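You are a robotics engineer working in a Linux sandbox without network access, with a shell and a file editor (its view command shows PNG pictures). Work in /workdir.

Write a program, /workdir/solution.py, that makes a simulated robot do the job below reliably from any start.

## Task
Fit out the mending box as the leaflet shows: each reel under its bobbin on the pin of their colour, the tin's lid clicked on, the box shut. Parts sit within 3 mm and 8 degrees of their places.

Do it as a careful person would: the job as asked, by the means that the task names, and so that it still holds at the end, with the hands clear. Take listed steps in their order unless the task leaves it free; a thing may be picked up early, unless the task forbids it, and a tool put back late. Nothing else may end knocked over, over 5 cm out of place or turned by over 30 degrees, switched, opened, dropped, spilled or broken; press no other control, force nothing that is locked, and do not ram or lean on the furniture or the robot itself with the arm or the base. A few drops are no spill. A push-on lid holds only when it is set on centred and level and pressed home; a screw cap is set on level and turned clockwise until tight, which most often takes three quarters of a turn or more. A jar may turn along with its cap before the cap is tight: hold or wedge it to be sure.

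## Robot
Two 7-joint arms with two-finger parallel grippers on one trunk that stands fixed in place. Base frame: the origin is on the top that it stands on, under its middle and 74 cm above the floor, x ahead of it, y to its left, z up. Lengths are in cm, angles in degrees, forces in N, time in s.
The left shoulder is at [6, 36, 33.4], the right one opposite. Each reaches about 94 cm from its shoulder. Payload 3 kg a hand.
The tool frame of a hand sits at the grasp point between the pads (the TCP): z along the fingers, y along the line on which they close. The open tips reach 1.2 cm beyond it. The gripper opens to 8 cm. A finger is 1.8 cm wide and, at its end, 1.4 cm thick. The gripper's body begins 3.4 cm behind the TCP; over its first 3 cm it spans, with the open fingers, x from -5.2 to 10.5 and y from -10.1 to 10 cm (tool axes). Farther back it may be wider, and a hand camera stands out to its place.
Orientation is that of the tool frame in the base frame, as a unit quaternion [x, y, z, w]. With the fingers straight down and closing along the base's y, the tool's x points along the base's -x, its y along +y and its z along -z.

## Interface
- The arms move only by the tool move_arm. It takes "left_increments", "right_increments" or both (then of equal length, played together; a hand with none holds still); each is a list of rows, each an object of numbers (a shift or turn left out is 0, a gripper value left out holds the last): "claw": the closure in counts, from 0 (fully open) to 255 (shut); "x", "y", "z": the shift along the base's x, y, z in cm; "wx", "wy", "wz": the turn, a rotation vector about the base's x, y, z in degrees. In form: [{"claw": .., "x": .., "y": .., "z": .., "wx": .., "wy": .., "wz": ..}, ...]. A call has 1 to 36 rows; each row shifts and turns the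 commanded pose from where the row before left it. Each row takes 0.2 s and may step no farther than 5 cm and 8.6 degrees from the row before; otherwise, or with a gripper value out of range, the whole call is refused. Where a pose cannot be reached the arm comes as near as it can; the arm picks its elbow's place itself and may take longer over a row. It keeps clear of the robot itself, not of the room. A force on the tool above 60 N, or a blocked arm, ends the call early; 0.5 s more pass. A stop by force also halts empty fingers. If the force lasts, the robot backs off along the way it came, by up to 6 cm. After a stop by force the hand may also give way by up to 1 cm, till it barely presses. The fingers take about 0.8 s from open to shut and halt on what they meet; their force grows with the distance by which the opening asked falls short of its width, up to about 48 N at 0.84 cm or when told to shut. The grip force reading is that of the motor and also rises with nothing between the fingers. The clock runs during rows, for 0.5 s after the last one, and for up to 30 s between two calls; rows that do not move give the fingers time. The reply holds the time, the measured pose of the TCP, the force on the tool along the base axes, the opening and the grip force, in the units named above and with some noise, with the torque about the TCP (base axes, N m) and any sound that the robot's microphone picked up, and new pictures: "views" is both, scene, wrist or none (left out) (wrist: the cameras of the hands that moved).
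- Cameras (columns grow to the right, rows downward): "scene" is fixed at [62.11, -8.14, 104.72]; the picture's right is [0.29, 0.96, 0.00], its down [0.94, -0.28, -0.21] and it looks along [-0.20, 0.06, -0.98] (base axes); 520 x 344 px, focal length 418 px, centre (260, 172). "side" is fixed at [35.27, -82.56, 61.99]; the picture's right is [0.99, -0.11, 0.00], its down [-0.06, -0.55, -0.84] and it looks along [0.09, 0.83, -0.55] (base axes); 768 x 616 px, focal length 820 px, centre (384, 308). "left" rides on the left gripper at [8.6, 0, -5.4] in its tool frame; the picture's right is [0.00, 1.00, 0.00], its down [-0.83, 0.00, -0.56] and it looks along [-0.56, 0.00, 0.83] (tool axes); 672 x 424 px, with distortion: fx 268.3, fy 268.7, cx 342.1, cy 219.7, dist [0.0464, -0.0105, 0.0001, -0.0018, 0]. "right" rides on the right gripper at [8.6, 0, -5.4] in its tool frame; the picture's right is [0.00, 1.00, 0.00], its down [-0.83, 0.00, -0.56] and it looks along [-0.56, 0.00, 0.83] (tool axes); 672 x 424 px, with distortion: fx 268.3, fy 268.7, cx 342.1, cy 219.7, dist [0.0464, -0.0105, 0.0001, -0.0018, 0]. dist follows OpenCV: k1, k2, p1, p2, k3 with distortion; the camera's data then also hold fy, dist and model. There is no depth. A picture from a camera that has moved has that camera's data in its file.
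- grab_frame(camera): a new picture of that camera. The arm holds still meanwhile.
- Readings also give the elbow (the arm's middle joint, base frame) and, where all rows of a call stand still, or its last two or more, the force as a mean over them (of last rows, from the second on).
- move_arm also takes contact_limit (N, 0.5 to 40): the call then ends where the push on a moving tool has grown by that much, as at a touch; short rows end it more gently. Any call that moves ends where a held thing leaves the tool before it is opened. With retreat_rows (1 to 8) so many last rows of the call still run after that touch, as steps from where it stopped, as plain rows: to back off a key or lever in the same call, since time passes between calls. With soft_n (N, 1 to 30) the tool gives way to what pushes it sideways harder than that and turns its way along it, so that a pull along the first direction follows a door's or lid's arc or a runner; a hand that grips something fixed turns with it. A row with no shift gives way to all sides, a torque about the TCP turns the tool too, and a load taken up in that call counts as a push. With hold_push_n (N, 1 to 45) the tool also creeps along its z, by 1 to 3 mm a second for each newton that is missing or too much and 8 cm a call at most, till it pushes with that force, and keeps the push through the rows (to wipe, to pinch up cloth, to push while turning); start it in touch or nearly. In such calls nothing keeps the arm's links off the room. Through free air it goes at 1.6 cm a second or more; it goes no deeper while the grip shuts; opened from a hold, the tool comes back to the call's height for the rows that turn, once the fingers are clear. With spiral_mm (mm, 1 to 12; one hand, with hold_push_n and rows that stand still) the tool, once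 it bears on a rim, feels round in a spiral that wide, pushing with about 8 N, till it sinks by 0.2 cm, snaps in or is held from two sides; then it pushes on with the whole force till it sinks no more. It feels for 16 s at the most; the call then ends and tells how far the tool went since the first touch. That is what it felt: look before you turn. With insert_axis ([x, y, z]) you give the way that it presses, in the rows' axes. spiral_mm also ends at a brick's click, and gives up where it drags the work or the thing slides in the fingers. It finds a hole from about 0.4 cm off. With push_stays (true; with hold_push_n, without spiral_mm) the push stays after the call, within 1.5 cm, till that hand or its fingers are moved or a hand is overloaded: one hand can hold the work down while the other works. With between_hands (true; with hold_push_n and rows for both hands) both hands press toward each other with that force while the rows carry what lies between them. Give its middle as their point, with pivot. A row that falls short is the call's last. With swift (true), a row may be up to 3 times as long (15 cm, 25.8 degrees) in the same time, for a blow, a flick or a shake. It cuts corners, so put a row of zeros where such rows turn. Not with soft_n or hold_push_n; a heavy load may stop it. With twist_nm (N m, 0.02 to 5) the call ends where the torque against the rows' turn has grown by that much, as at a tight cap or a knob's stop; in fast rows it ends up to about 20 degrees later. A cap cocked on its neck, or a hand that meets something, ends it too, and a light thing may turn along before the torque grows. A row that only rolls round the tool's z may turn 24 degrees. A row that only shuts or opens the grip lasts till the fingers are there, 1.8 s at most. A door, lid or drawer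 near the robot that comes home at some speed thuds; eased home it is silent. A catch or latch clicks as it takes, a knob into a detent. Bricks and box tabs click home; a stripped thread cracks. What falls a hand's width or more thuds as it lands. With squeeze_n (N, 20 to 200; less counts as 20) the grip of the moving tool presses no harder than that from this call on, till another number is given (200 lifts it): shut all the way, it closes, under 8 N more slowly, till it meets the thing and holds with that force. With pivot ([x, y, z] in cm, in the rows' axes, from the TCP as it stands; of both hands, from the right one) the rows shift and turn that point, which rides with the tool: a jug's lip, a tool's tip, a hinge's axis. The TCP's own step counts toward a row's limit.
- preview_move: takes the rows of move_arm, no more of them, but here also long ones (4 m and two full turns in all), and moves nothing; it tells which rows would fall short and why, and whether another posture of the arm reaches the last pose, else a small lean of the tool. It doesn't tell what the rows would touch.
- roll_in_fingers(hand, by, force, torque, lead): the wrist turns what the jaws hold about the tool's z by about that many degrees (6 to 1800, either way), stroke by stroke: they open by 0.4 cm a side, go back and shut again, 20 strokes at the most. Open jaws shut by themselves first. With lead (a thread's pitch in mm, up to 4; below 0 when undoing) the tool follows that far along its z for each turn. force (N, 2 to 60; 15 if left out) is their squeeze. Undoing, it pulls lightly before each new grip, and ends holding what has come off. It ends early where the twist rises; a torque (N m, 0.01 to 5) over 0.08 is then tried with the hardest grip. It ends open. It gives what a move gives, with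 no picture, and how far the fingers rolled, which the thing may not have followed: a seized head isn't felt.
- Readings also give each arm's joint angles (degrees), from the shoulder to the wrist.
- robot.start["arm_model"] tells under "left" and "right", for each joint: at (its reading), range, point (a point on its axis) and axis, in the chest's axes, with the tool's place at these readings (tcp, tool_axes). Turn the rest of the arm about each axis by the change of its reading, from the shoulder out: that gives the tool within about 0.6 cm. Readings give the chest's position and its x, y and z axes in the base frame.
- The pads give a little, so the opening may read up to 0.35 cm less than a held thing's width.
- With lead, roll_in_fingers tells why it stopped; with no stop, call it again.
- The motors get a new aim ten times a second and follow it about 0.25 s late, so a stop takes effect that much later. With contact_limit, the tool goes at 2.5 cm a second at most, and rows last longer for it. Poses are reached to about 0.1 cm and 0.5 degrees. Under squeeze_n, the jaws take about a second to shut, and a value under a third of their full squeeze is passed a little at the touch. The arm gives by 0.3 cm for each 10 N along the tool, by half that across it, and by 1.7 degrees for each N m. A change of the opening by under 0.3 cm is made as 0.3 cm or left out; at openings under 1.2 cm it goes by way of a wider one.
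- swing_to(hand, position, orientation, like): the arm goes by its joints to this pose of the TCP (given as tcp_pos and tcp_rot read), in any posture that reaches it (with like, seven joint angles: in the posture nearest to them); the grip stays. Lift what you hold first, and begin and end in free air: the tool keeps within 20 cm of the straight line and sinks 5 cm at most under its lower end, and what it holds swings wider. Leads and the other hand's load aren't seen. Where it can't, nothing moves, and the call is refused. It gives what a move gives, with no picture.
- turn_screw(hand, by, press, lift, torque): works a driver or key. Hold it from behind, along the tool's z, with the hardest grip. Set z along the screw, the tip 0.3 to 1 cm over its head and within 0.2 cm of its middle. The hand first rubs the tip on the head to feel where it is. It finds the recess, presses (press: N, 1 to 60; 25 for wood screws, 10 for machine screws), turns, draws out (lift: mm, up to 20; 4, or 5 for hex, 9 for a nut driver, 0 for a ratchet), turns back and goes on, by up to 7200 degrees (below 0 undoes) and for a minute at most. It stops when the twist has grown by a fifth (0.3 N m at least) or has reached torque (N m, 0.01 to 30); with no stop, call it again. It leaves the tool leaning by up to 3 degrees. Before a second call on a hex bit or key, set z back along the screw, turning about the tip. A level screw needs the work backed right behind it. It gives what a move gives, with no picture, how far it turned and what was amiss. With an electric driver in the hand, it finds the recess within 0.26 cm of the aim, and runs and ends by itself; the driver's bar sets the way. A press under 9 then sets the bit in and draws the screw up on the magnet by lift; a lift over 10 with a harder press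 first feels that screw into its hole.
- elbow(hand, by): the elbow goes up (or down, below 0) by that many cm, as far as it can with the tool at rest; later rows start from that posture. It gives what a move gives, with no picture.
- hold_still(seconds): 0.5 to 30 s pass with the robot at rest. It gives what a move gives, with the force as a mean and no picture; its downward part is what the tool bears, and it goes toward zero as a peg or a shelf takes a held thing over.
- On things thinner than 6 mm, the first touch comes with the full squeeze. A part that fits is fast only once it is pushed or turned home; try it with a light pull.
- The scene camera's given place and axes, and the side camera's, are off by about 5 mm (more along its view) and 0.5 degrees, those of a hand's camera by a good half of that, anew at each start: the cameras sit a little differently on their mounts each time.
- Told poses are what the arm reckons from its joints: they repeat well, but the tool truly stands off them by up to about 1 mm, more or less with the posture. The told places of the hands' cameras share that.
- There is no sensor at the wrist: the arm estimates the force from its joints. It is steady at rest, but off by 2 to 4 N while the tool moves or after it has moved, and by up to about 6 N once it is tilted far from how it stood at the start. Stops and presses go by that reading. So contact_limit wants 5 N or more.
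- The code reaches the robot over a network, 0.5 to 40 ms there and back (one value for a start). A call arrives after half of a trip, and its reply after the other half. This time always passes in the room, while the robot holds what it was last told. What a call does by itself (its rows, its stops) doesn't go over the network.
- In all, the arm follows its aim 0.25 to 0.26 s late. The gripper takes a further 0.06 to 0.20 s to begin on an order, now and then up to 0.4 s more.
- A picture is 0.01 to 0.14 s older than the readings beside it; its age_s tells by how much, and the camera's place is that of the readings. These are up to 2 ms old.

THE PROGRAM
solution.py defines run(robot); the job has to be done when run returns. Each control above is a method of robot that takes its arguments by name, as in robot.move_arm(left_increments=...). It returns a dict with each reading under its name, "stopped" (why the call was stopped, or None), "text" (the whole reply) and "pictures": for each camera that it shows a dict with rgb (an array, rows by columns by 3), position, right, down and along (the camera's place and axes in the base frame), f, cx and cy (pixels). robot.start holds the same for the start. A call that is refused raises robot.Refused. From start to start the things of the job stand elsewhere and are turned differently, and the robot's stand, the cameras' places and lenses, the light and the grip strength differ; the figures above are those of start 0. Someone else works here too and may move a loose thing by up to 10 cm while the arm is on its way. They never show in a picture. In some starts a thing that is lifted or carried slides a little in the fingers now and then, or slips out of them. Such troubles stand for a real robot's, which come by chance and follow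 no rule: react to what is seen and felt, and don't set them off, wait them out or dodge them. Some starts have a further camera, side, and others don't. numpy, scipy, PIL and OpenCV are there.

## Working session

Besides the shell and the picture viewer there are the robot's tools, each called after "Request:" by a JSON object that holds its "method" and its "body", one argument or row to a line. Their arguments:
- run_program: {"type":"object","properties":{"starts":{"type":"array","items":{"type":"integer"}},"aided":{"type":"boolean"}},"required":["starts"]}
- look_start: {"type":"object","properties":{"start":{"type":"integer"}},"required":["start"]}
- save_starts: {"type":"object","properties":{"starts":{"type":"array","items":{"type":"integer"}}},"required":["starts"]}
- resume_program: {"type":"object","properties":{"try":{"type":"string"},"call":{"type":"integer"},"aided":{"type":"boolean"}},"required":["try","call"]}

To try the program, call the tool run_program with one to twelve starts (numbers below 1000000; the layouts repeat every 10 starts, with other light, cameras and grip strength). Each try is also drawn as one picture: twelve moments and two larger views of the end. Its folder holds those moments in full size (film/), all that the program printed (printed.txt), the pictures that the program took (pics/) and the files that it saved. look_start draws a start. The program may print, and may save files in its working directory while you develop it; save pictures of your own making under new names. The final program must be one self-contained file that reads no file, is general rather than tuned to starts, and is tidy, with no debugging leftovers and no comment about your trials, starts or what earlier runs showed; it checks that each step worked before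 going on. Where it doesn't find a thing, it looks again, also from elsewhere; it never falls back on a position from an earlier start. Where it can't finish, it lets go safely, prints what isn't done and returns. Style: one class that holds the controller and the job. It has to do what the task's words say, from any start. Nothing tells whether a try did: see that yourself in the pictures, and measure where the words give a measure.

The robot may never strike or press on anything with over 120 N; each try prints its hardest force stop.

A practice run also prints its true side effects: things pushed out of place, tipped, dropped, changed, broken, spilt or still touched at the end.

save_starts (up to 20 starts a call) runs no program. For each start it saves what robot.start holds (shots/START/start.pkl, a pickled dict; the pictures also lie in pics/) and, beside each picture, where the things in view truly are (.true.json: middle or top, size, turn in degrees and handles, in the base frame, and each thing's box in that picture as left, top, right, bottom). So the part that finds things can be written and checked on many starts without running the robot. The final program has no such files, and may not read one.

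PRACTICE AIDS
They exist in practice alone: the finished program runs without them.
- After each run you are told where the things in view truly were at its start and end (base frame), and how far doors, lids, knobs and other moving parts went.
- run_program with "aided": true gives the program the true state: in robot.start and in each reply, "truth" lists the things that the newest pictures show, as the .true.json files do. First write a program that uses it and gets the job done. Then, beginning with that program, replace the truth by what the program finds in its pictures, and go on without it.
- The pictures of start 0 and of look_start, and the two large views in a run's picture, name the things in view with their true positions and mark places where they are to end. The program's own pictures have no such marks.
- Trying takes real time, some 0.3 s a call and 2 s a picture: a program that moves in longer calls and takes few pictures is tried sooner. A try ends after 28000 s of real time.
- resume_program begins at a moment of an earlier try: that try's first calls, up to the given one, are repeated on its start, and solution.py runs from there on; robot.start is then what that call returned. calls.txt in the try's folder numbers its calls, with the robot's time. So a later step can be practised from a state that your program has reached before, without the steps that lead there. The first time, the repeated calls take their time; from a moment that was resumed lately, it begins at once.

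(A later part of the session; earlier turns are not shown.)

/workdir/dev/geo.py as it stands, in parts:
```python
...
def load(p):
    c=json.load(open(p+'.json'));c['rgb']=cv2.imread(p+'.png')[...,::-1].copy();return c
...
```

```bash
cd /workdir; R=$(ls -d runs/* | tail -1); ls $R; cut -c1-170 $R/log.txt | head -150
```

```text
calls.txt
film
film.png
kept.pkl
log.txt
pics
printed.txt
solution.py
[v-1] box e0.50 c0.98 [33.86  2.08  1.  ] yaw 39.2 axis [0. 0.]
[v0] box e0.65 c1.00 [34.55  1.92  1.37] yaw 39.2 axis [0. 0.]
[v1] box e0.67 c1.00 [34.85  1.79  1.38] yaw 39.1 axis [0. 0.]
[v2] box e0.67 c1.00 [34.57  1.96  1.42] yaw 39.2 axis [0. 0.]
[v3] box e0.63 c0.96 [34.75  2.32  1.43] yaw 39.1 axis [0. 0.]
[v4] box e0.71 c1.00 [35.09  2.18  1.4 ] yaw 39.2 axis [0. 0.]
[v4] mount [0.011, 0.206, -0.05, 0.169, -0.257, -0.096] wobble [0.016, 0.031, 0.024, 0.057, 0.101, 0.02] [34.85  2.04  1.39] 39.02 [56, 56, 56, 56, 56]
[v4] balance [43. 42. 39.] [0.93 0.98 1.09]
[v5]   spot box's lid e0.80 c1.00 [-26.98  -4.98   0.01] yaw 90.0 axis [0. 0.]
[v5]   spot long divider e0.56 c1.00 [-17.19  10.48   0.  ] yaw 0.1 axis [0. 0.]
[v5]   spot left short divider e0.58 c1.00 [ -4.45 -12.97   0.  ] yaw 0.0 axis [0. 0.]
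[v5]   spot right short divider e0.39 c0.99 [ -7.24 -18.44   0.01] yaw -0.0 axis [0. 0.]
[v5]   spot pincushion e0.49 c0.73 [-8.61 -3.1  -0.  ] yaw -39.0 axis [0. 0.]
[v6]   spot tape measure e0.80 c0.98 [18.98 -6.5   0.01] yaw -39.0 axis [0. 0.]
[v6]   spot green bobbin e0.59 c0.90 [17.97  0.52 -0.  ] yaw -39.0 axis [0. 0.]
[v7]   spot tin's lid e0.76 c1.00 [ 27.46 -14.07  -0.01] yaw -39.0 axis [0. 0.]
[v7]   spot button tin e0.49 c1.00 [26.43 -6.49 -0.  ] yaw -39.0 axis [0. 0.]
[v7]   spot red reel e0.80 c0.97 [29.36  6.47  0.  ] yaw -39.0 axis [0. 0.]
[v7]   spot yellow reel e0.73 c0.99 [17.93  6.45  0.  ] yaw -39.0 axis [0. 0.]
[v7]   spot green reel e0.72 c1.00 [35.07  6.46  0.  ] yaw -39.0 axis [0. 0.]
[v7]   spot blue reel e0.78 c0.97 [23.66  6.47  0.  ] yaw -39.0 axis [0. 0.]
[v7]   spot wax cake e0.70 c1.00 [ 33.96 -14.03   0.  ] yaw -39.0 axis [0. 0.]
[v7]   spot red bobbin e0.64 c0.81 [23.66  0.48 -0.  ] yaw -39.0 axis [0. 0.]
[v7]   spot yellow bobbin e0.65 c0.88 [35.06  0.48 -0.  ] yaw -39.0 axis [0. 0.]
[v7]   spot blue bobbin e0.64 c0.89 [29.36  0.49 -0.  ] yaw -39.0 axis [0. 0.]
[v7]   spot thimble e0.44 c1.00 [ 21.45 -14.03  -0.  ] yaw -39.0 axis [0. 0.]
[v7] == long divider 39.20
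[v8]   locate e0.46 c0.90 [-0.75  0.09  0.  ] yaw -0.1 axis [0. 0.]
[v9]   locate e0.46 c0.80 [-0.45  0.01  0.  ] yaw 0.1 axis [0. 0.]
[v10]   low e0.36 c0.29 [-0.05 -0.01  0.  ] yaw -0.0 axis [0. 0.]
[v10]   gripped 0.00 36.40 [ 0.05  0.   -2.53]
[v11]   in hand e0.22 c0.29 [ 0.06  0.03 -2.52] yaw 180.0 axis [0.  0.1]
[v11]   place yaw 95 -46.40 4.71
[v12]   in hand e0.01 c0.65 [ 0.02  0.04 -2.53] yaw -179.9 axis [0.1 0.1]
[v12]   track box e0.70 c0.95 [0.01 0.03 0.02] yaw 0.0 axis [0. 0.]
[v13]   in hand e-0.02 c0.65 [ 0.03  0.02 -2.52] yaw -180.0 axis [0.1 0.1]
[v13]   track box e0.71 c0.95 [0.01 0.   0.01] yaw 0.0 axis [0. 0.]
[v13]   inserted [-0.04 -0.07 -0.09] [-3.1, 0.2, 0.5] 0.00
[v14]   in hand e0.09 c0.51 [ 0.04  0.03 -2.52] yaw -179.8 axis [0.2 0.1]
[v15]   track box e0.70 c0.96 [-0.02  0.02  0.01] yaw -0.0 axis [0. 0.]
[v15]   result e0.11 c0.90 [-0.05 -0.02 -0.1 ] yaw -0.1 axis [-0.9 -0.1]
[v15] == left short divider 75.70
[v16]   locate e0.67 c1.00 [-0.14  0.03  0.01] yaw -0.1 axis [0. 0.]
[v17]   low e0.52 c1.00 [ 0.03 -0.02  0.01] yaw -0.0 axis [0. 0.]
[v17]   gripped 0.34 48.00 [ 1.68  0.   -2.56]
[v18]   in hand e0.59 c1.00 [ 1.64  0.   -2.55] yaw 179.9 axis [ 0.5 -0.2]
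[v18]   place yaw 185 49.04 3.59
[v19]   in hand e0.55 c1.00 [ 1.64  0.   -2.55] yaw 180.0 axis [ 0.3 -0.2]
[v19]   track box e0.74 c0.93 [ 0.01 -0.05 -0.02] yaw 0.0 axis [0. 0.]
[v20]   in hand e0.60 c1.00 [ 1.64  0.01 -2.55] yaw 180.0 axis [ 0.2 -0.2]
[v20]   track box e0.74 c0.86 [ 0.    0.01 -0.02] yaw 0.0 axis [0. 0.]
[v20]   NOTE 101.30 {'stopped in row 3 (left hand)': 'the force on the tool changed by as much as was asked; the commanded p'} [-3.7, 1.5, 1.8]
[v20]   inserted [ 0.02 -0.08  3.4 ] [-3.7, 1.5, 1.8] 0.34
[v21]   in hand e0.60 c1.00 [ 1.64  0.01 -2.55] yaw -180.0 axis [ 0.1 -0.2]
[v21]   track box e0.74 c0.88 [-0.01 -0.01  0.01] yaw -0.0 axis [0. 0.]
[v21]   NOTE 106.30 {'stopped in row 4 (left hand)': 'the force on the tool changed by as much as was asked; the commanded p'} [-2.8, -0.4, 1.2]
[v21]   inserted [-0.03  0.03  3.41] [-2.8, -0.4, 1.2] 0.34
[v22]   in hand e0.60 c1.00 [ 1.63  0.01 -2.54] yaw -180.0 axis [ 0.1 -0.2]
[v22]   track box e0.74 c0.86 [ 0.01 -0.    0.01] yaw -0.0 axis [0. 0.]
[v22]   NOTE 111.30 {'stopped in row 4 (left hand)': 'the force on the tool changed by as much as was asked; the commanded p'} [-1.9, -2.1, 0.2]
[v22]   inserted [0.05 0.02 3.38] [-1.9, -2.1, 0.2] 0.34
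[v23]   in hand e0.62 c1.00 [ 1.63  0.01 -2.54] yaw -180.0 axis [ 0.1 -0.3]
[v23]   track box e0.74 c0.86 [-0.01  0.01  0.01] yaw 0.0 axis [0. 0.]
[v23]   NOTE 116.50 {'stopped in row 4 (left hand)': 'the force on the tool changed by as much as was asked; the commanded p'} [-5.0, 0.3, 1.5]
[v23]   inserted [-0.04 -0.07  3.34] [-5.0, 0.3, 1.5] 0.34
[v24]   in hand e0.61 c1.00 [ 1.62  0.01 -2.54] yaw -180.0 axis [ 0.2 -0.3]
[v25]   track box e0.70 c0.87 [ 0.    0.01 -0.01] yaw -0.0 axis [0. 0.]
[v25]   result e0.35 c1.00 [ 0.04  0.05 -0.  ] yaw 0.4 axis [-0.1 -0.4]
[v25] == right short divider 120.90
[v26]   locate e0.85 c1.00 [ 0.14 -0.04  0.  ] yaw 0.0 axis [0. 0.]
[v27]   low e0.83 c1.00 [0.01 0.01 0.02] yaw 0.0 axis [0. 0.]
[v27]   gripped 0.34 47.60 [ 1.62  0.   -2.62]
[v28]   in hand e0.69 c1.00 [ 1.61  0.01 -2.62] yaw -179.9 axis [ 0.2 -0.1]
[v28]   place yaw 180 38.28 3.33
[v29]   in hand e0.68 c1.00 [ 1.64  0.01 -2.62] yaw 180.0 axis [-0.  -0.2]
[v29]   track box e0.66 c0.66 [-0.   -0.04 -0.01] yaw -0.0 axis [0. 0.]
[v30]   in hand e0.71 c1.00 [ 1.65  0.01 -2.61] yaw 180.0 axis [ 0.2 -0.2]
[v30]   track box e0.65 c1.00 [-0.    0.02  0.03] yaw -0.1 axis [0. 0.]
[v30]   inserted [-0.09  0.   -0.01] [-2.3, -0.3, 5.3] 0.34
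[v31]   in hand e0.55 c1.00 [ 1.62  0.   -2.61] yaw 180.0 axis [ 0.  -0.2]
[v32]   track box e0.66 c0.97 [-0.01  0.01  0.  ] yaw 0.0 axis [0. 0.]
[v32]   result e0.85 c1.00 [-0.07 -0.03  0.17] yaw -0.3 axis [0.4 0.2]
[v32] == red reel 159.30
[v33]   locate e0.67 c1.00 [0.02 0.01 0.  ] yaw 0.0 axis [0. 0.]
[v34]   low e0.64 c1.00 [-0.   -0.    0.02] yaw 0.0 axis [0. 0.]
[v34]   gripped 2.43 22.40 [-0.04  0.   -3.  ]
[v35]   in hand e0.61 c0.99 [-0.03 -0.01 -3.03] yaw 80.0 axis [0.8 0.2]
[v35]   place yaw 180 -32.72 4.28
[v36]   in hand e0.53 c0.99 [-0.02 -0.   -3.04] yaw 80.0 axis [1.  0.1]
[v36]   track box e0.69 c0.86 [ 0.03  0.05 -0.03] yaw 0.0 axis [0. 0.]
[v36]   NOTE 187.00 {'stopped in row 27 (left hand)': 'the force on the tool changed by as much as was asked; the commanded p'} [-3.2, 1.7, 0.0]
[v36]   inserted [ 0.03  0.02 -0.05] [-3.2, 1.7, 0.0] 2.43
[v37]   in hand e0.42 c0.79 [-0.02 -0.01 -3.05] yaw 80.0 axis [1.1 0.2]
[v38]   track box e0.69 c0.71 [0.   0.01 0.01] yaw -0.0 axis [0. 0.]
[v38]   result e0.68 c1.00 [ 0.01 -0.02 -0.  ] yaw 0.0 axis [ 0.9 -0.1]
[v38] == yellow reel 190.90
[v39]   locate e0.68 c1.00 [0.07 0.06 0.02] yaw 0.0 axis [0. 0.]
[v40]   low e0.49 c1.00 [ 0.02 -0.    0.04] yaw 0.0 axis [0. 0.]
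[v40]   gripped 2.43 23.30 [-0.06  0.   -3.01]
[v41]   in hand e0.54 c1.00 [ 0.12 -0.   -3.02] yaw -160.2 axis [-0.7 -0. ]
[v41]   place yaw 180 -37.77 4.12
[v42]   in hand e0.48 c0.98 [ 0.14 -0.   -3.03] yaw -160.2 axis [-0.7 -0. ]
[v42]   track box e0.65 c0.83 [ 0.01 -0.03  0.01] yaw 0.0 axis [0. 0.]
[v42]   inserted [ 0.05  0.07 -0.04] [-0.1, 3.6, 6.4] 2.43
[v43]   in hand e0.23 c0.58 [ 0.15 -0.   -3.03] yaw -160.2 axis [-0.8 -0. ]
[v44]   track box e0.65 c1.00 [-0.01  0.01  0.01] yaw -0.0 axis [0. 0.]
[v44]   result e0.39 c0.78 [-0.02 -0.08 -0.08] yaw 0.0 axis [-1.3  0.3]
[v44] == green reel 219.90
[v45]   locate e0.70 c1.00 [ 0.03 -0.02  0.  ] yaw 0.0 axis [0. 0.]
[v46]   low e0.59 c1.00 [-0.    0.   -0.01] yaw 0.0 axis [0. 0.]
[v46]   gripped 2.47 23.40 [ 0.06  0.   -3.03]
[v47]   in hand e0.60 c1.00 [-0.01 -0.01 -3.04] yaw 49.8 axis [ 0.7 -0.1]
[v47]   place yaw 180 -55.29 4.32
[v48]   in hand e0.55 c1.00 [-0.01 -0.01 -3.05] yaw 49.8 axis [ 0.9 -0.1]
[v48]   track box e0.71 c0.89 [-0.03 -0.01 -0.01] yaw 0.0 axis [0. 0.]
[v48]   inserted [ 0.01  0.02 -0.06] [-3.0, 2.3, 1.8] 2.47
[v49]   in hand e0.39 c0.80 [-0.01 -0.01 -3.05] yaw 49.8 axis [ 0.9 -0.1]
[v50]   track box e0.67 c0.85 [ 0.03  0.01 -0.01] yaw -0.0 axis [0. 0.]
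[v50]   result e0.54 c1.00 [-0.02 -0.02 -0.1 ] yaw -0.0 axis [-1.   0.1]
[v50] == blue reel 249.70
[v51]   locate e0.69 c1.00 [0.04 0.01 0.01] yaw 0.0 axis [0. 0.]
[v52]   low e0.54 c1.00 [-0.01  0.01  0.01] yaw 0.0 axis [0. 0.]
[v52]   gripped 2.51 24.20 [ 0.    0.   -2.99]
[v53]   in hand e0.57 c1.00 [ 0.1  -0.   -2.95] yaw -159.9 axis [-0.7 -0. ]
[v53]   place yaw 180 -60.16 4.12
[v54]   in hand e0.51 c0.99 [ 0.1  -0.01 -2.95] yaw -159.9 axis [-0.6 -0. ]
[v54]   track box e0.64 c0.59 [-0.01  0.   -0.01] yaw -0.0 axis [0. 0.]
[v54]   NOTE 273.90 {'stopped in row 27 (left hand)': 'the force on the tool changed by as much as was asked; the commanded p'} [-4.5, -0.4, -0.4]
[v54]   inserted [-0.08  0.05 -0.07] [-4.5, -0.4, -0.4] 2.51
[v55]   in hand e0.23 c0.60 [ 0.1  -0.   -2.93] yaw -159.9 axis [-0.9 -0. ]
[v56]   track box e0.61 c0.73 [0.06 0.   0.02] yaw 0.0 axis [0. 0.]
[v56]   result e0.56 c1.00 [ 0.01 -0.03 -0.17] yaw 0.0 axis [-2.5 -0.2]
[v56] == red bobbin 277.50
[v57]   locate e0.72 c0.93 [0.03 0.01 0.01] yaw 0.0 axis [0. 0.]
[v58]   low e0.74 c0.96 [-0.01  0.04  0.07] yaw 0.0 axis [0. 0.]
[v58]   gripped 1.98 21.80 [-0.06  0.   -1.47]
[v59]   in hand e0.25 c0.99 [-0.02 -0.   -1.47] yaw 70.4 axis [ 0.1 -0.2]
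[v59]   place yaw 190 -22.79 4.75
[v60]   in hand e0.30 c0.96 [ 0.01 -0.01 -1.47] yaw 70.4 axis [ 0.3 -0.3]
[v60]   track box e0.66 c1.00 [-0.    0.02 -0.02] yaw 0.0 axis [0. 0.]
[v60]   inserted [0.   0.   0.03] [-2.0, -0.2, 4.4] 1.98
[v61]   in hand e0.56 c0.92 [ 0.11  0.   -1.47] yaw 70.4 axis [ 0.3 -0.3]
[v62]   track box e0.62 c0.90 [-0.02 -0.01 -0.01] yaw 0.1 axis [0. 0.]
[v62]   result e0.67 c1.00 [-0.08 -0.02 -0.  ] yaw -0.0 axis [0.6 0.3]
[v62] == yellow bobbin 303.60
[v63]   locate e0.74 c0.95 [ 0.03 -0.04  0.01] yaw 0.0 axis [0. 0.]
[v64]   low e0.73 c0.95 [-0.    0.02  0.04] yaw 0.0 axis [0. 0.]
[v64]   gripped 2.01 21.90 [-0.06  0.   -1.37]
[v65]   in hand e0.66 c0.92 [-0.04 -0.01 -1.37] yaw 60.1 axis [0.  0.3]
[v65]   place yaw 210 -7.58 4.78
```

```bash
cd /workdir; R=runs/004_start0; mkdir -p data/r4; cp -r $R/pics $R/kept.pkl $R/log.txt data/r4/; sed -n '/== thimble/,$p' $R/log.txt | sed "s/ (left hand).*'}//" | cut -c1-130 | grep -v 'track box e0.[67]'; python3 - <<'E'
import pickle,numpy as np
K=pickle.load(open('/workdir/runs/004_start0/kept.pkl','rb'))
c=np.array([k['clock'] for k in K]);w=np.array([k['wall'] for k in K])
print(len(K),w[-1],np.polyfit(np.diff(c),np.diff(w),1));print([(round(a),round(b)) for a,b in zip(np.diff(c),np.diff(w))][::3])
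E
ls $R/pics/*left.png | wc -l; sed -n 8,16p $R/calls.txt
```

```text
[v80] == thimble 382.90
[v81]   locate e0.58 c1.00 [0.01 0.04 0.  ] yaw 0.0 axis [0. 0.]
[v82]   low e0.44 c0.77 [0.01 0.   0.01] yaw 0.0 axis [0. 0.]
[v82]   gripped 1.82 22.50 [-0.01  0.   -1.9 ]
[v83]   in hand e0.40 c0.55 [ 0.04  0.   -1.91] yaw 89.8 axis [-0.4 -0.1]
[v83]   place yaw 180 -43.97 3.33
[v84]   in hand e0.30 c0.28 [ 0.06  0.   -1.91] yaw 89.8 axis [-0.8 -0.1]
[v84]   NOTE 404.30 {'stopped in row 8 [-1.3, -0.7, 2.4]
[v85]   in hand e0.32 c0.37 [ 0.09 -0.01 -1.91] yaw 89.8 axis [-1. -0.]
[v85]   NOTE 408.30 {'stopped in row 2 [-3.3, 0.5, 3.4]
[v86]   in hand e0.28 c0.37 [ 0.17 -0.01 -1.9 ] yaw 89.8 axis [-1.3  0. ]
[v86]   NOTE 411.60 {'stopped in row 2 [-3.3, 1.0, 1.9]
[v87]   in hand e0.31 c0.33 [ 0.19 -0.03 -1.89] yaw 89.8 axis [-1.9  0.1]
[v87]   NOTE 415.60 {'stopped in row 2 [-1.5, 0.3, 1.0]
[v88]   in hand e0.20 c0.32 [ 0.23 -0.03 -1.89] yaw 89.8 axis [-2.4  0.1]
[v88]   NOTE 419.60 {'stopped in row 2 [-4.1, 1.3, 3.5]
[v89]   in hand e0.18 c0.44 [ 0.25 -0.03 -1.89] yaw 89.8 axis [-3.2  0.1]
[v90]   result e0.11 c0.71 [-0.05 -0.04 -0.1 ] yaw -0.0 axis [-0.   0.3]
[v90] == wax cake 423.60
[v91]   locate e0.75 c1.00 [-0.    0.03  0.01] yaw 0.0 axis [0. 0.]
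[v92]   low e0.74 c0.95 [-0.01  0.01  0.01] yaw 0.0 axis [0. 0.]
[v92]   gripped 2.39 22.30 [-0.03  0.   -1.96]
[v93]   in hand e0.62 c0.93 [-0.   -0.01 -1.95] yaw 69.8 axis [ 0.3 -0.1]
[v93]   place yaw 180 -48.92 2.39
[v94]   in hand e0.45 c0.67 [-0.02 -0.02 -1.95] yaw 69.8 axis [ 0.5 -0.1]
[v95]   in hand e0.27 c0.19 [ 0.01 -0.01 -1.95] yaw 69.8 axis [ 0.6 -0.1]
[v95]   NOTE 451.20 {'stopped in row 3 [-2.7, -2.2, 7.1]
[v95]   inserted [0.05 0.07 1.02] [-2.7, -2.2, 7.1] 2.39
[v96]   in hand e0.28 c0.38 [ 0.03 -0.01 -1.96] yaw 69.8 axis [ 1.1 -0.1]
[v96]   NOTE 456.10 {'stopped in row 3 [-2.2, -2.3, 7.9]
[v96]   inserted [0.1  0.13 1.01] [-2.2, -2.3, 7.9] 2.36
[v97]   in hand e0.30 c0.27 [ 0.04 -0.   -1.97] yaw 69.8 axis [ 1.1 -0.1]
[v97]   NOTE 460.90 {'stopped in row 3 [-1.2, -1.7, 8.9]
[v97]   inserted [0.17 0.18 0.93] [-1.2, -1.7, 8.9] 2.36
[v98]   in hand e0.31 c0.41 [ 0.05 -0.01 -1.98] yaw 69.8 axis [ 0.8 -0.1]
[v98]   NOTE 465.80 {'stopped in row 4 [-4.3, -1.6, 12.0]
[v98]   inserted [0.19 0.09 0.88] [-4.3, -1.6, 12.0] 2.36
[v99]   in hand e0.29 c0.19 [ 0.07 -0.01 -1.98] yaw 69.8 axis [ 0.8 -0.1]
[v100]   result e0.26 c1.00 [ 0.21 -0.09  0.33] yaw 0.0 axis [1.3 0.3]
[v100] == pincushion 471.40
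[v101]   locate e0.46 c0.54 [ 0.54  0.49 -0.01] yaw 0.0 axis [0. 0.]
[v101]   spot pincushion e0.52 c0.86 [-7.94 -2.03  0.  ] yaw -39.0 axis [0. 0.]
[v102]   locate e0.21 c0.47 [ 0.8  -0.66  0.  ] yaw 0.0 axis [0. 0.]
[v102] == button tin 479.40
[v103]   locate e0.62 c1.00 [ 0.05 -0.01  0.01] yaw 0.0 axis [0. 0.]
[v104]   low e0.67 c1.00 [ 0.    0.01 -0.  ] yaw 0.0 axis [0. 0.]
[v104]   gripped 4.10 21.50 [-0.    0.   -1.89]
[v105]   in hand e0.65 c1.00 [-0.01 -0.   -1.87] yaw 70.0 axis [ 0.2 -0.1]
[v105]   place yaw 230 3.69 1.13
[v106]   in hand e0.56 c0.86 [-0.01 -0.01 -1.87] yaw 70.0 axis [ 0.1 -0.1]
[v106]   track box e0.59 c0.90 [-0.03  0.02 -0.01] yaw 0.1 axis [0. 0.]
[v106]   NOTE 502.70 {'stopped in row 10 [-1.4, 0.3, 0.9]
[v107]   in hand e0.62 c0.82 [-0.02 -0.01 -1.87] yaw 70.0 axis [ 0.2 -0.1]
[v107]   track box e0.59 c0.75 [ 0.03 -0.01 -0.01] yaw -0.1 axis [0. 0.]
[v107]   NOTE 506.90 {'stopped in row 3 [-1.7, -0.8, 3.6]
[v107]   inserted [-0.01  0.08  1.02] [-1.7, -0.8, 3.6] 4.07
[v108]   in hand e0.64 c0.82 [-0.02 -0.01 -1.87] yaw 70.0 axis [ 0.2 -0. ]
[v108]   NOTE 511.80 {'stopped in row 3 [-1.0, 1.1, 5.6]
[v108]   inserted [ 0.05 -0.08  1.1 ] [-1.0, 1.1, 5.6] 4.07
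[v109]   in hand e0.64 c0.82 [-0.02 -0.01 -1.87] yaw 70.0 axis [ 0.2 -0. ]
[v109]   NOTE 516.80 {'stopped in row 4 [0.0, -2.2, 5.9]
[v109]   inserted [ 0.1  -0.04  1.01] [0.0, -2.2, 5.9] 4.07
[v110]   in hand e0.63 c0.82 [-0.02 -0.01 -1.87] yaw 70.0 axis [ 0.3 -0. ]
[v110]   NOTE 521.60 {'stopped in row 3 [-1.6, 0.9, 6.8]
[v110]   inserted [ 0.08 -0.04  1.05] [-1.6, 0.9, 6.8] 4.07
[v111]   in hand e0.63 c0.82 [-0.02 -0.01 -1.87] yaw 70.0 axis [ 0.2 -0. ]
[v112]   result e0.58 c0.81 [-0.04 -0.02 -0.01] yaw 0.0 axis [-0.2 -0.2]
[v112] == tape measure 527.00
[v113]   locate e0.84 c0.94 [ 0.02 -0.01  0.01] yaw 0.0 axis [0. 0.]
[v114]   low e0.81 c0.76 [-0.    0.   -0.02] yaw 0.0 axis [0. 0.]
[v114]   gripped 4.29 21.00 [ 0.01  0.   -1.96]
[v115]   in hand e0.81 c0.86 [ 0.02 -0.02 -1.92] yaw 69.6 axis [-0.4  0.5]
[v115]   place yaw 235 -0.73 1.44
[v116]   in hand e0.74 c1.00 [ 0.01 -0.02 -1.9 ] yaw 69.6 axis [-0.3  0.7]
[v116]   track box e0.58 c0.53 [-0.04 -0.01  0.01] yaw -0.0 axis [0. 0.]
[v117]   in hand e0.82 c0.92 [-0.01 -0.02 -1.89] yaw 69.6 axis [-0.2  0.8]
[v117]   track box e0.55 c0.25 [ 0.01 -0.01 -0.01] yaw -0.0 axis [0. 0.]
[v117]   inserted [ 0.07  0.02 -0.03] [-4.2, 0.3, 5.8] 4.29
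[v118]   in hand e0.76 c0.84 [ 0.   -0.03 -1.89] yaw 69.6 axis [-0.5  0.9]
[v119]   result e0.85 c0.85 [-0.04 -0.02 -0.01] yaw 0.0 axis [-0.1 -0.2]
[v119] == tin's lid 556.00
[v120]   locate e0.78 c1.00 [-0.01  0.02 -0.01] yaw 0.0 axis [0. 0.]
[v121]   low e0.62 c1.00 [0.   0.01 0.03] yaw 0.0 axis [0. 0.]
[v121]   gripped 4.41 22.50 [-0.05  0.   -1.34]
[v122]   in hand e0.60 c1.00 [-0.02 -0.   -1.35] yaw 69.8 axis [-0.7 -0.1]
[v122]   place yaw 230 4.21 1.53
[v123]   in hand e0.44 c0.99 [ 0.   -0.01 -1.37] yaw 69.8 axis [-1.  -0.1]
[v123]   track box e0.57 c0.50 [-0.01  0.03  0.01] yaw 0.0 axis [0. 0.]
[v124]   in hand e0.56 c0.99 [ 0.02 -0.01 -1.38] yaw 69.8 axis [-1.1 -0.1]
[v124]   NOTE 582.30 {'heard': 'snap', 'stopped in row 7 [-1.6, -0.1, 1.9]
[v124]   inserted [0.05 0.05 0.11] [-1.6, -0.1, 1.9] 4.37
[v125]   in hand e0.55 c0.98 [ 0.04 -0.01 -1.38] yaw 69.8 axis [-2.2 -0.1]
[v126]   NOTE 593.90 {'stopped in row 7 [-4.3, -0.7, 0.5]
[v126]   press [0.09 0.   0.18] [-5.0, 0.5, 4.8]
[v126]   press [0.11 0.05 0.17] [-3.3, -0.8, 10.2]
[v126]   SHORT 597.20 [-0.02  0.05 -0.59] [23.0, 23.8, 22.5, 139.0, -26.4, 20.4, -21.3]
[v126]   press [0.15 0.06 0.17] [-4.5, 0.1, 15.3]
[v126]   SHORT 598.30 [-0.04  0.08 -0.77] [23.1, 23.9, 22.4, 138.9, -26.5, 20.4, -21.2]
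[v126]   press [0.18 0.08 0.15] [-5.9, 1.6, 20.7]
[v126]   SHORT 599.50 [-0.05  0.1  -0.96] [23.1, 23.9, 22.4, 138.9, -26.5, 20.4, -21.2]
[v126]   press [0.2  0.09 0.14] [-7.2, 2.8, 26.0]
[v126]   SHORT 600.60 [-0.04  0.1  -1.15] [23.3, 23.9, 22.2, 138.9, -26.7, 20.3, -20.9]
[v126]   press [0.2  0.08 0.13] [-6.2, 3.6, 30.8]
[v126]   SHORT 601.70 [-0.05  0.13 -1.34] [23.4, 24.0, 22.2, 138.8, -26.8, 20.3, -20.8]
[v126]   press [0.23 0.09 0.12] [-7.1, 5.0, 35.9]
[v127]   track box e0.58 c0.50 [ 0.26 -0.16 -0.02] yaw 0.4 axis [0. 0.]
[v127]   result e0.69 c0.96 [ 0.06 -0.06  0.1 ] yaw -0.0 axis [0.5 0.8]
[v127] == box's lid 604.10
[v128]   locate e0.09 c0.85 [-0.23  0.18 -0.01] yaw -1.0 axis [0. 0.]
[v128]   spot box's lid e0.78 c1.00 [-24.52  -3.13   0.05] yaw 90.6 axis [0. 0.]
[v129]   locate e0.73 c1.00 [-0.01  0.02 -0.01] yaw 0.0 axis [0. 0.]
[v130]   low e0.69 c1.00 [-0.    0.    0.01] yaw -0.0 axis [0. 0.]
[v130]   gripped 2.93 47.90 [ 0.02  0.   -4.71]
[v131]   in hand e0.74 c0.99 [ 0.01 -0.02 -4.75] yaw -89.6 axis [-0.6  0.2]
[v131]   place yaw 180 43.81 4.71
[v132]   in hand e0.72 c0.98 [-0.   -0.01 -4.75] yaw -89.6 axis [-0.6  0.1]
[v133]   in hand e0.62 c0.99 [-0.05 -0.01 -4.76] yaw -89.8 axis [0.1 0.1]
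[v133]   NOTE 633.50 {'stopped in row 4 [-1.3, -0.8, 1.2]
[v133]   inserted [ 0.03 -0.01  0.91] [-1.3, -0.8, 1.2] 2.93
[v134]   in hand e0.42 c0.99 [-0.06 -0.   -4.76] yaw -90.0 axis [0.3 0. ]
[v134]   NOTE 638.50 {'stopped in row 4 [-1.9, 0.2, -0.6]
[v134]   inserted [ 0.02 -0.04  0.88] [-1.9, 0.2, -0.6] 2.93
[v135]   in hand e0.47 c0.98 [-0.07 -0.   -4.77] yaw -90.0 axis [ 0.7 -0. ]
[v135]   NOTE 644.40 {'stopped in row 22 [-5.0, 1.5, -0.4]
[v135]   NOTE 647.90 {'stopped in row 3 [-4.9, 5.1, 1.6]
[v135]   inserted [0.19 0.03 0.92] [-4.9, 5.1, 1.6] 0.00
[v136]   in hand e0.01 c0.59 [-0.04 -0.03 -4.76] yaw -89.7 axis [ 0.4 -0. ]
[v136]   NOTE 657.30 {'stopped in row 4 [-2.1, -1.2, 1.8]
[v136]   inserted [ 0.02 -0.07  0.67] [-2.1, -1.2, 1.8] 0.00
[v137]   in hand e0.04 c0.47 [-0.05 -0.04 -4.76] yaw -89.7 axis [ 0.2 -0. ]
[v138]   result e0.07 c0.85 [-0.01  0.06  0.08] yaw 0.5 axis [0.6 0.2]
139 1789.5417125225067 [  4.85634831 -10.11271966]
[(3, 4), (4, 4), (4, 6), (3, 3), (4, 4), (2, 3), (7, 15), (5, 9), (4, 5), (5, 8), (8, 19), (3, 3), (9, 19), (3, 3), (9, 19), (3, 3), (9, 26), (3, 3), (9, 26), (4, 3), (5, 14), (3, 4), (6, 10), (4, 4), (6, 14), (4, 3), (6, 16), (3, 3), (5, 10), (4, 30), (4, 4), (6, 12), (5, 39), (5, 23), (4, 4), (5, 12), (5, 48), (5, 30), (5, 15), (4, 11), (4, 4), (5, 7), (19, 96), (2, 3), (4, 9), (9, 84)]
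140
8 14.3 s grab_frame
9 18.2 s move_arm
10 18.2 s grab_frame
11 21.9 s move_arm
12 21.9 s grab_frame
13 28.5 s move_arm
14 28.5 s grab_frame
15 34.7 s move_arm
16 34.7 s grab_frame
```

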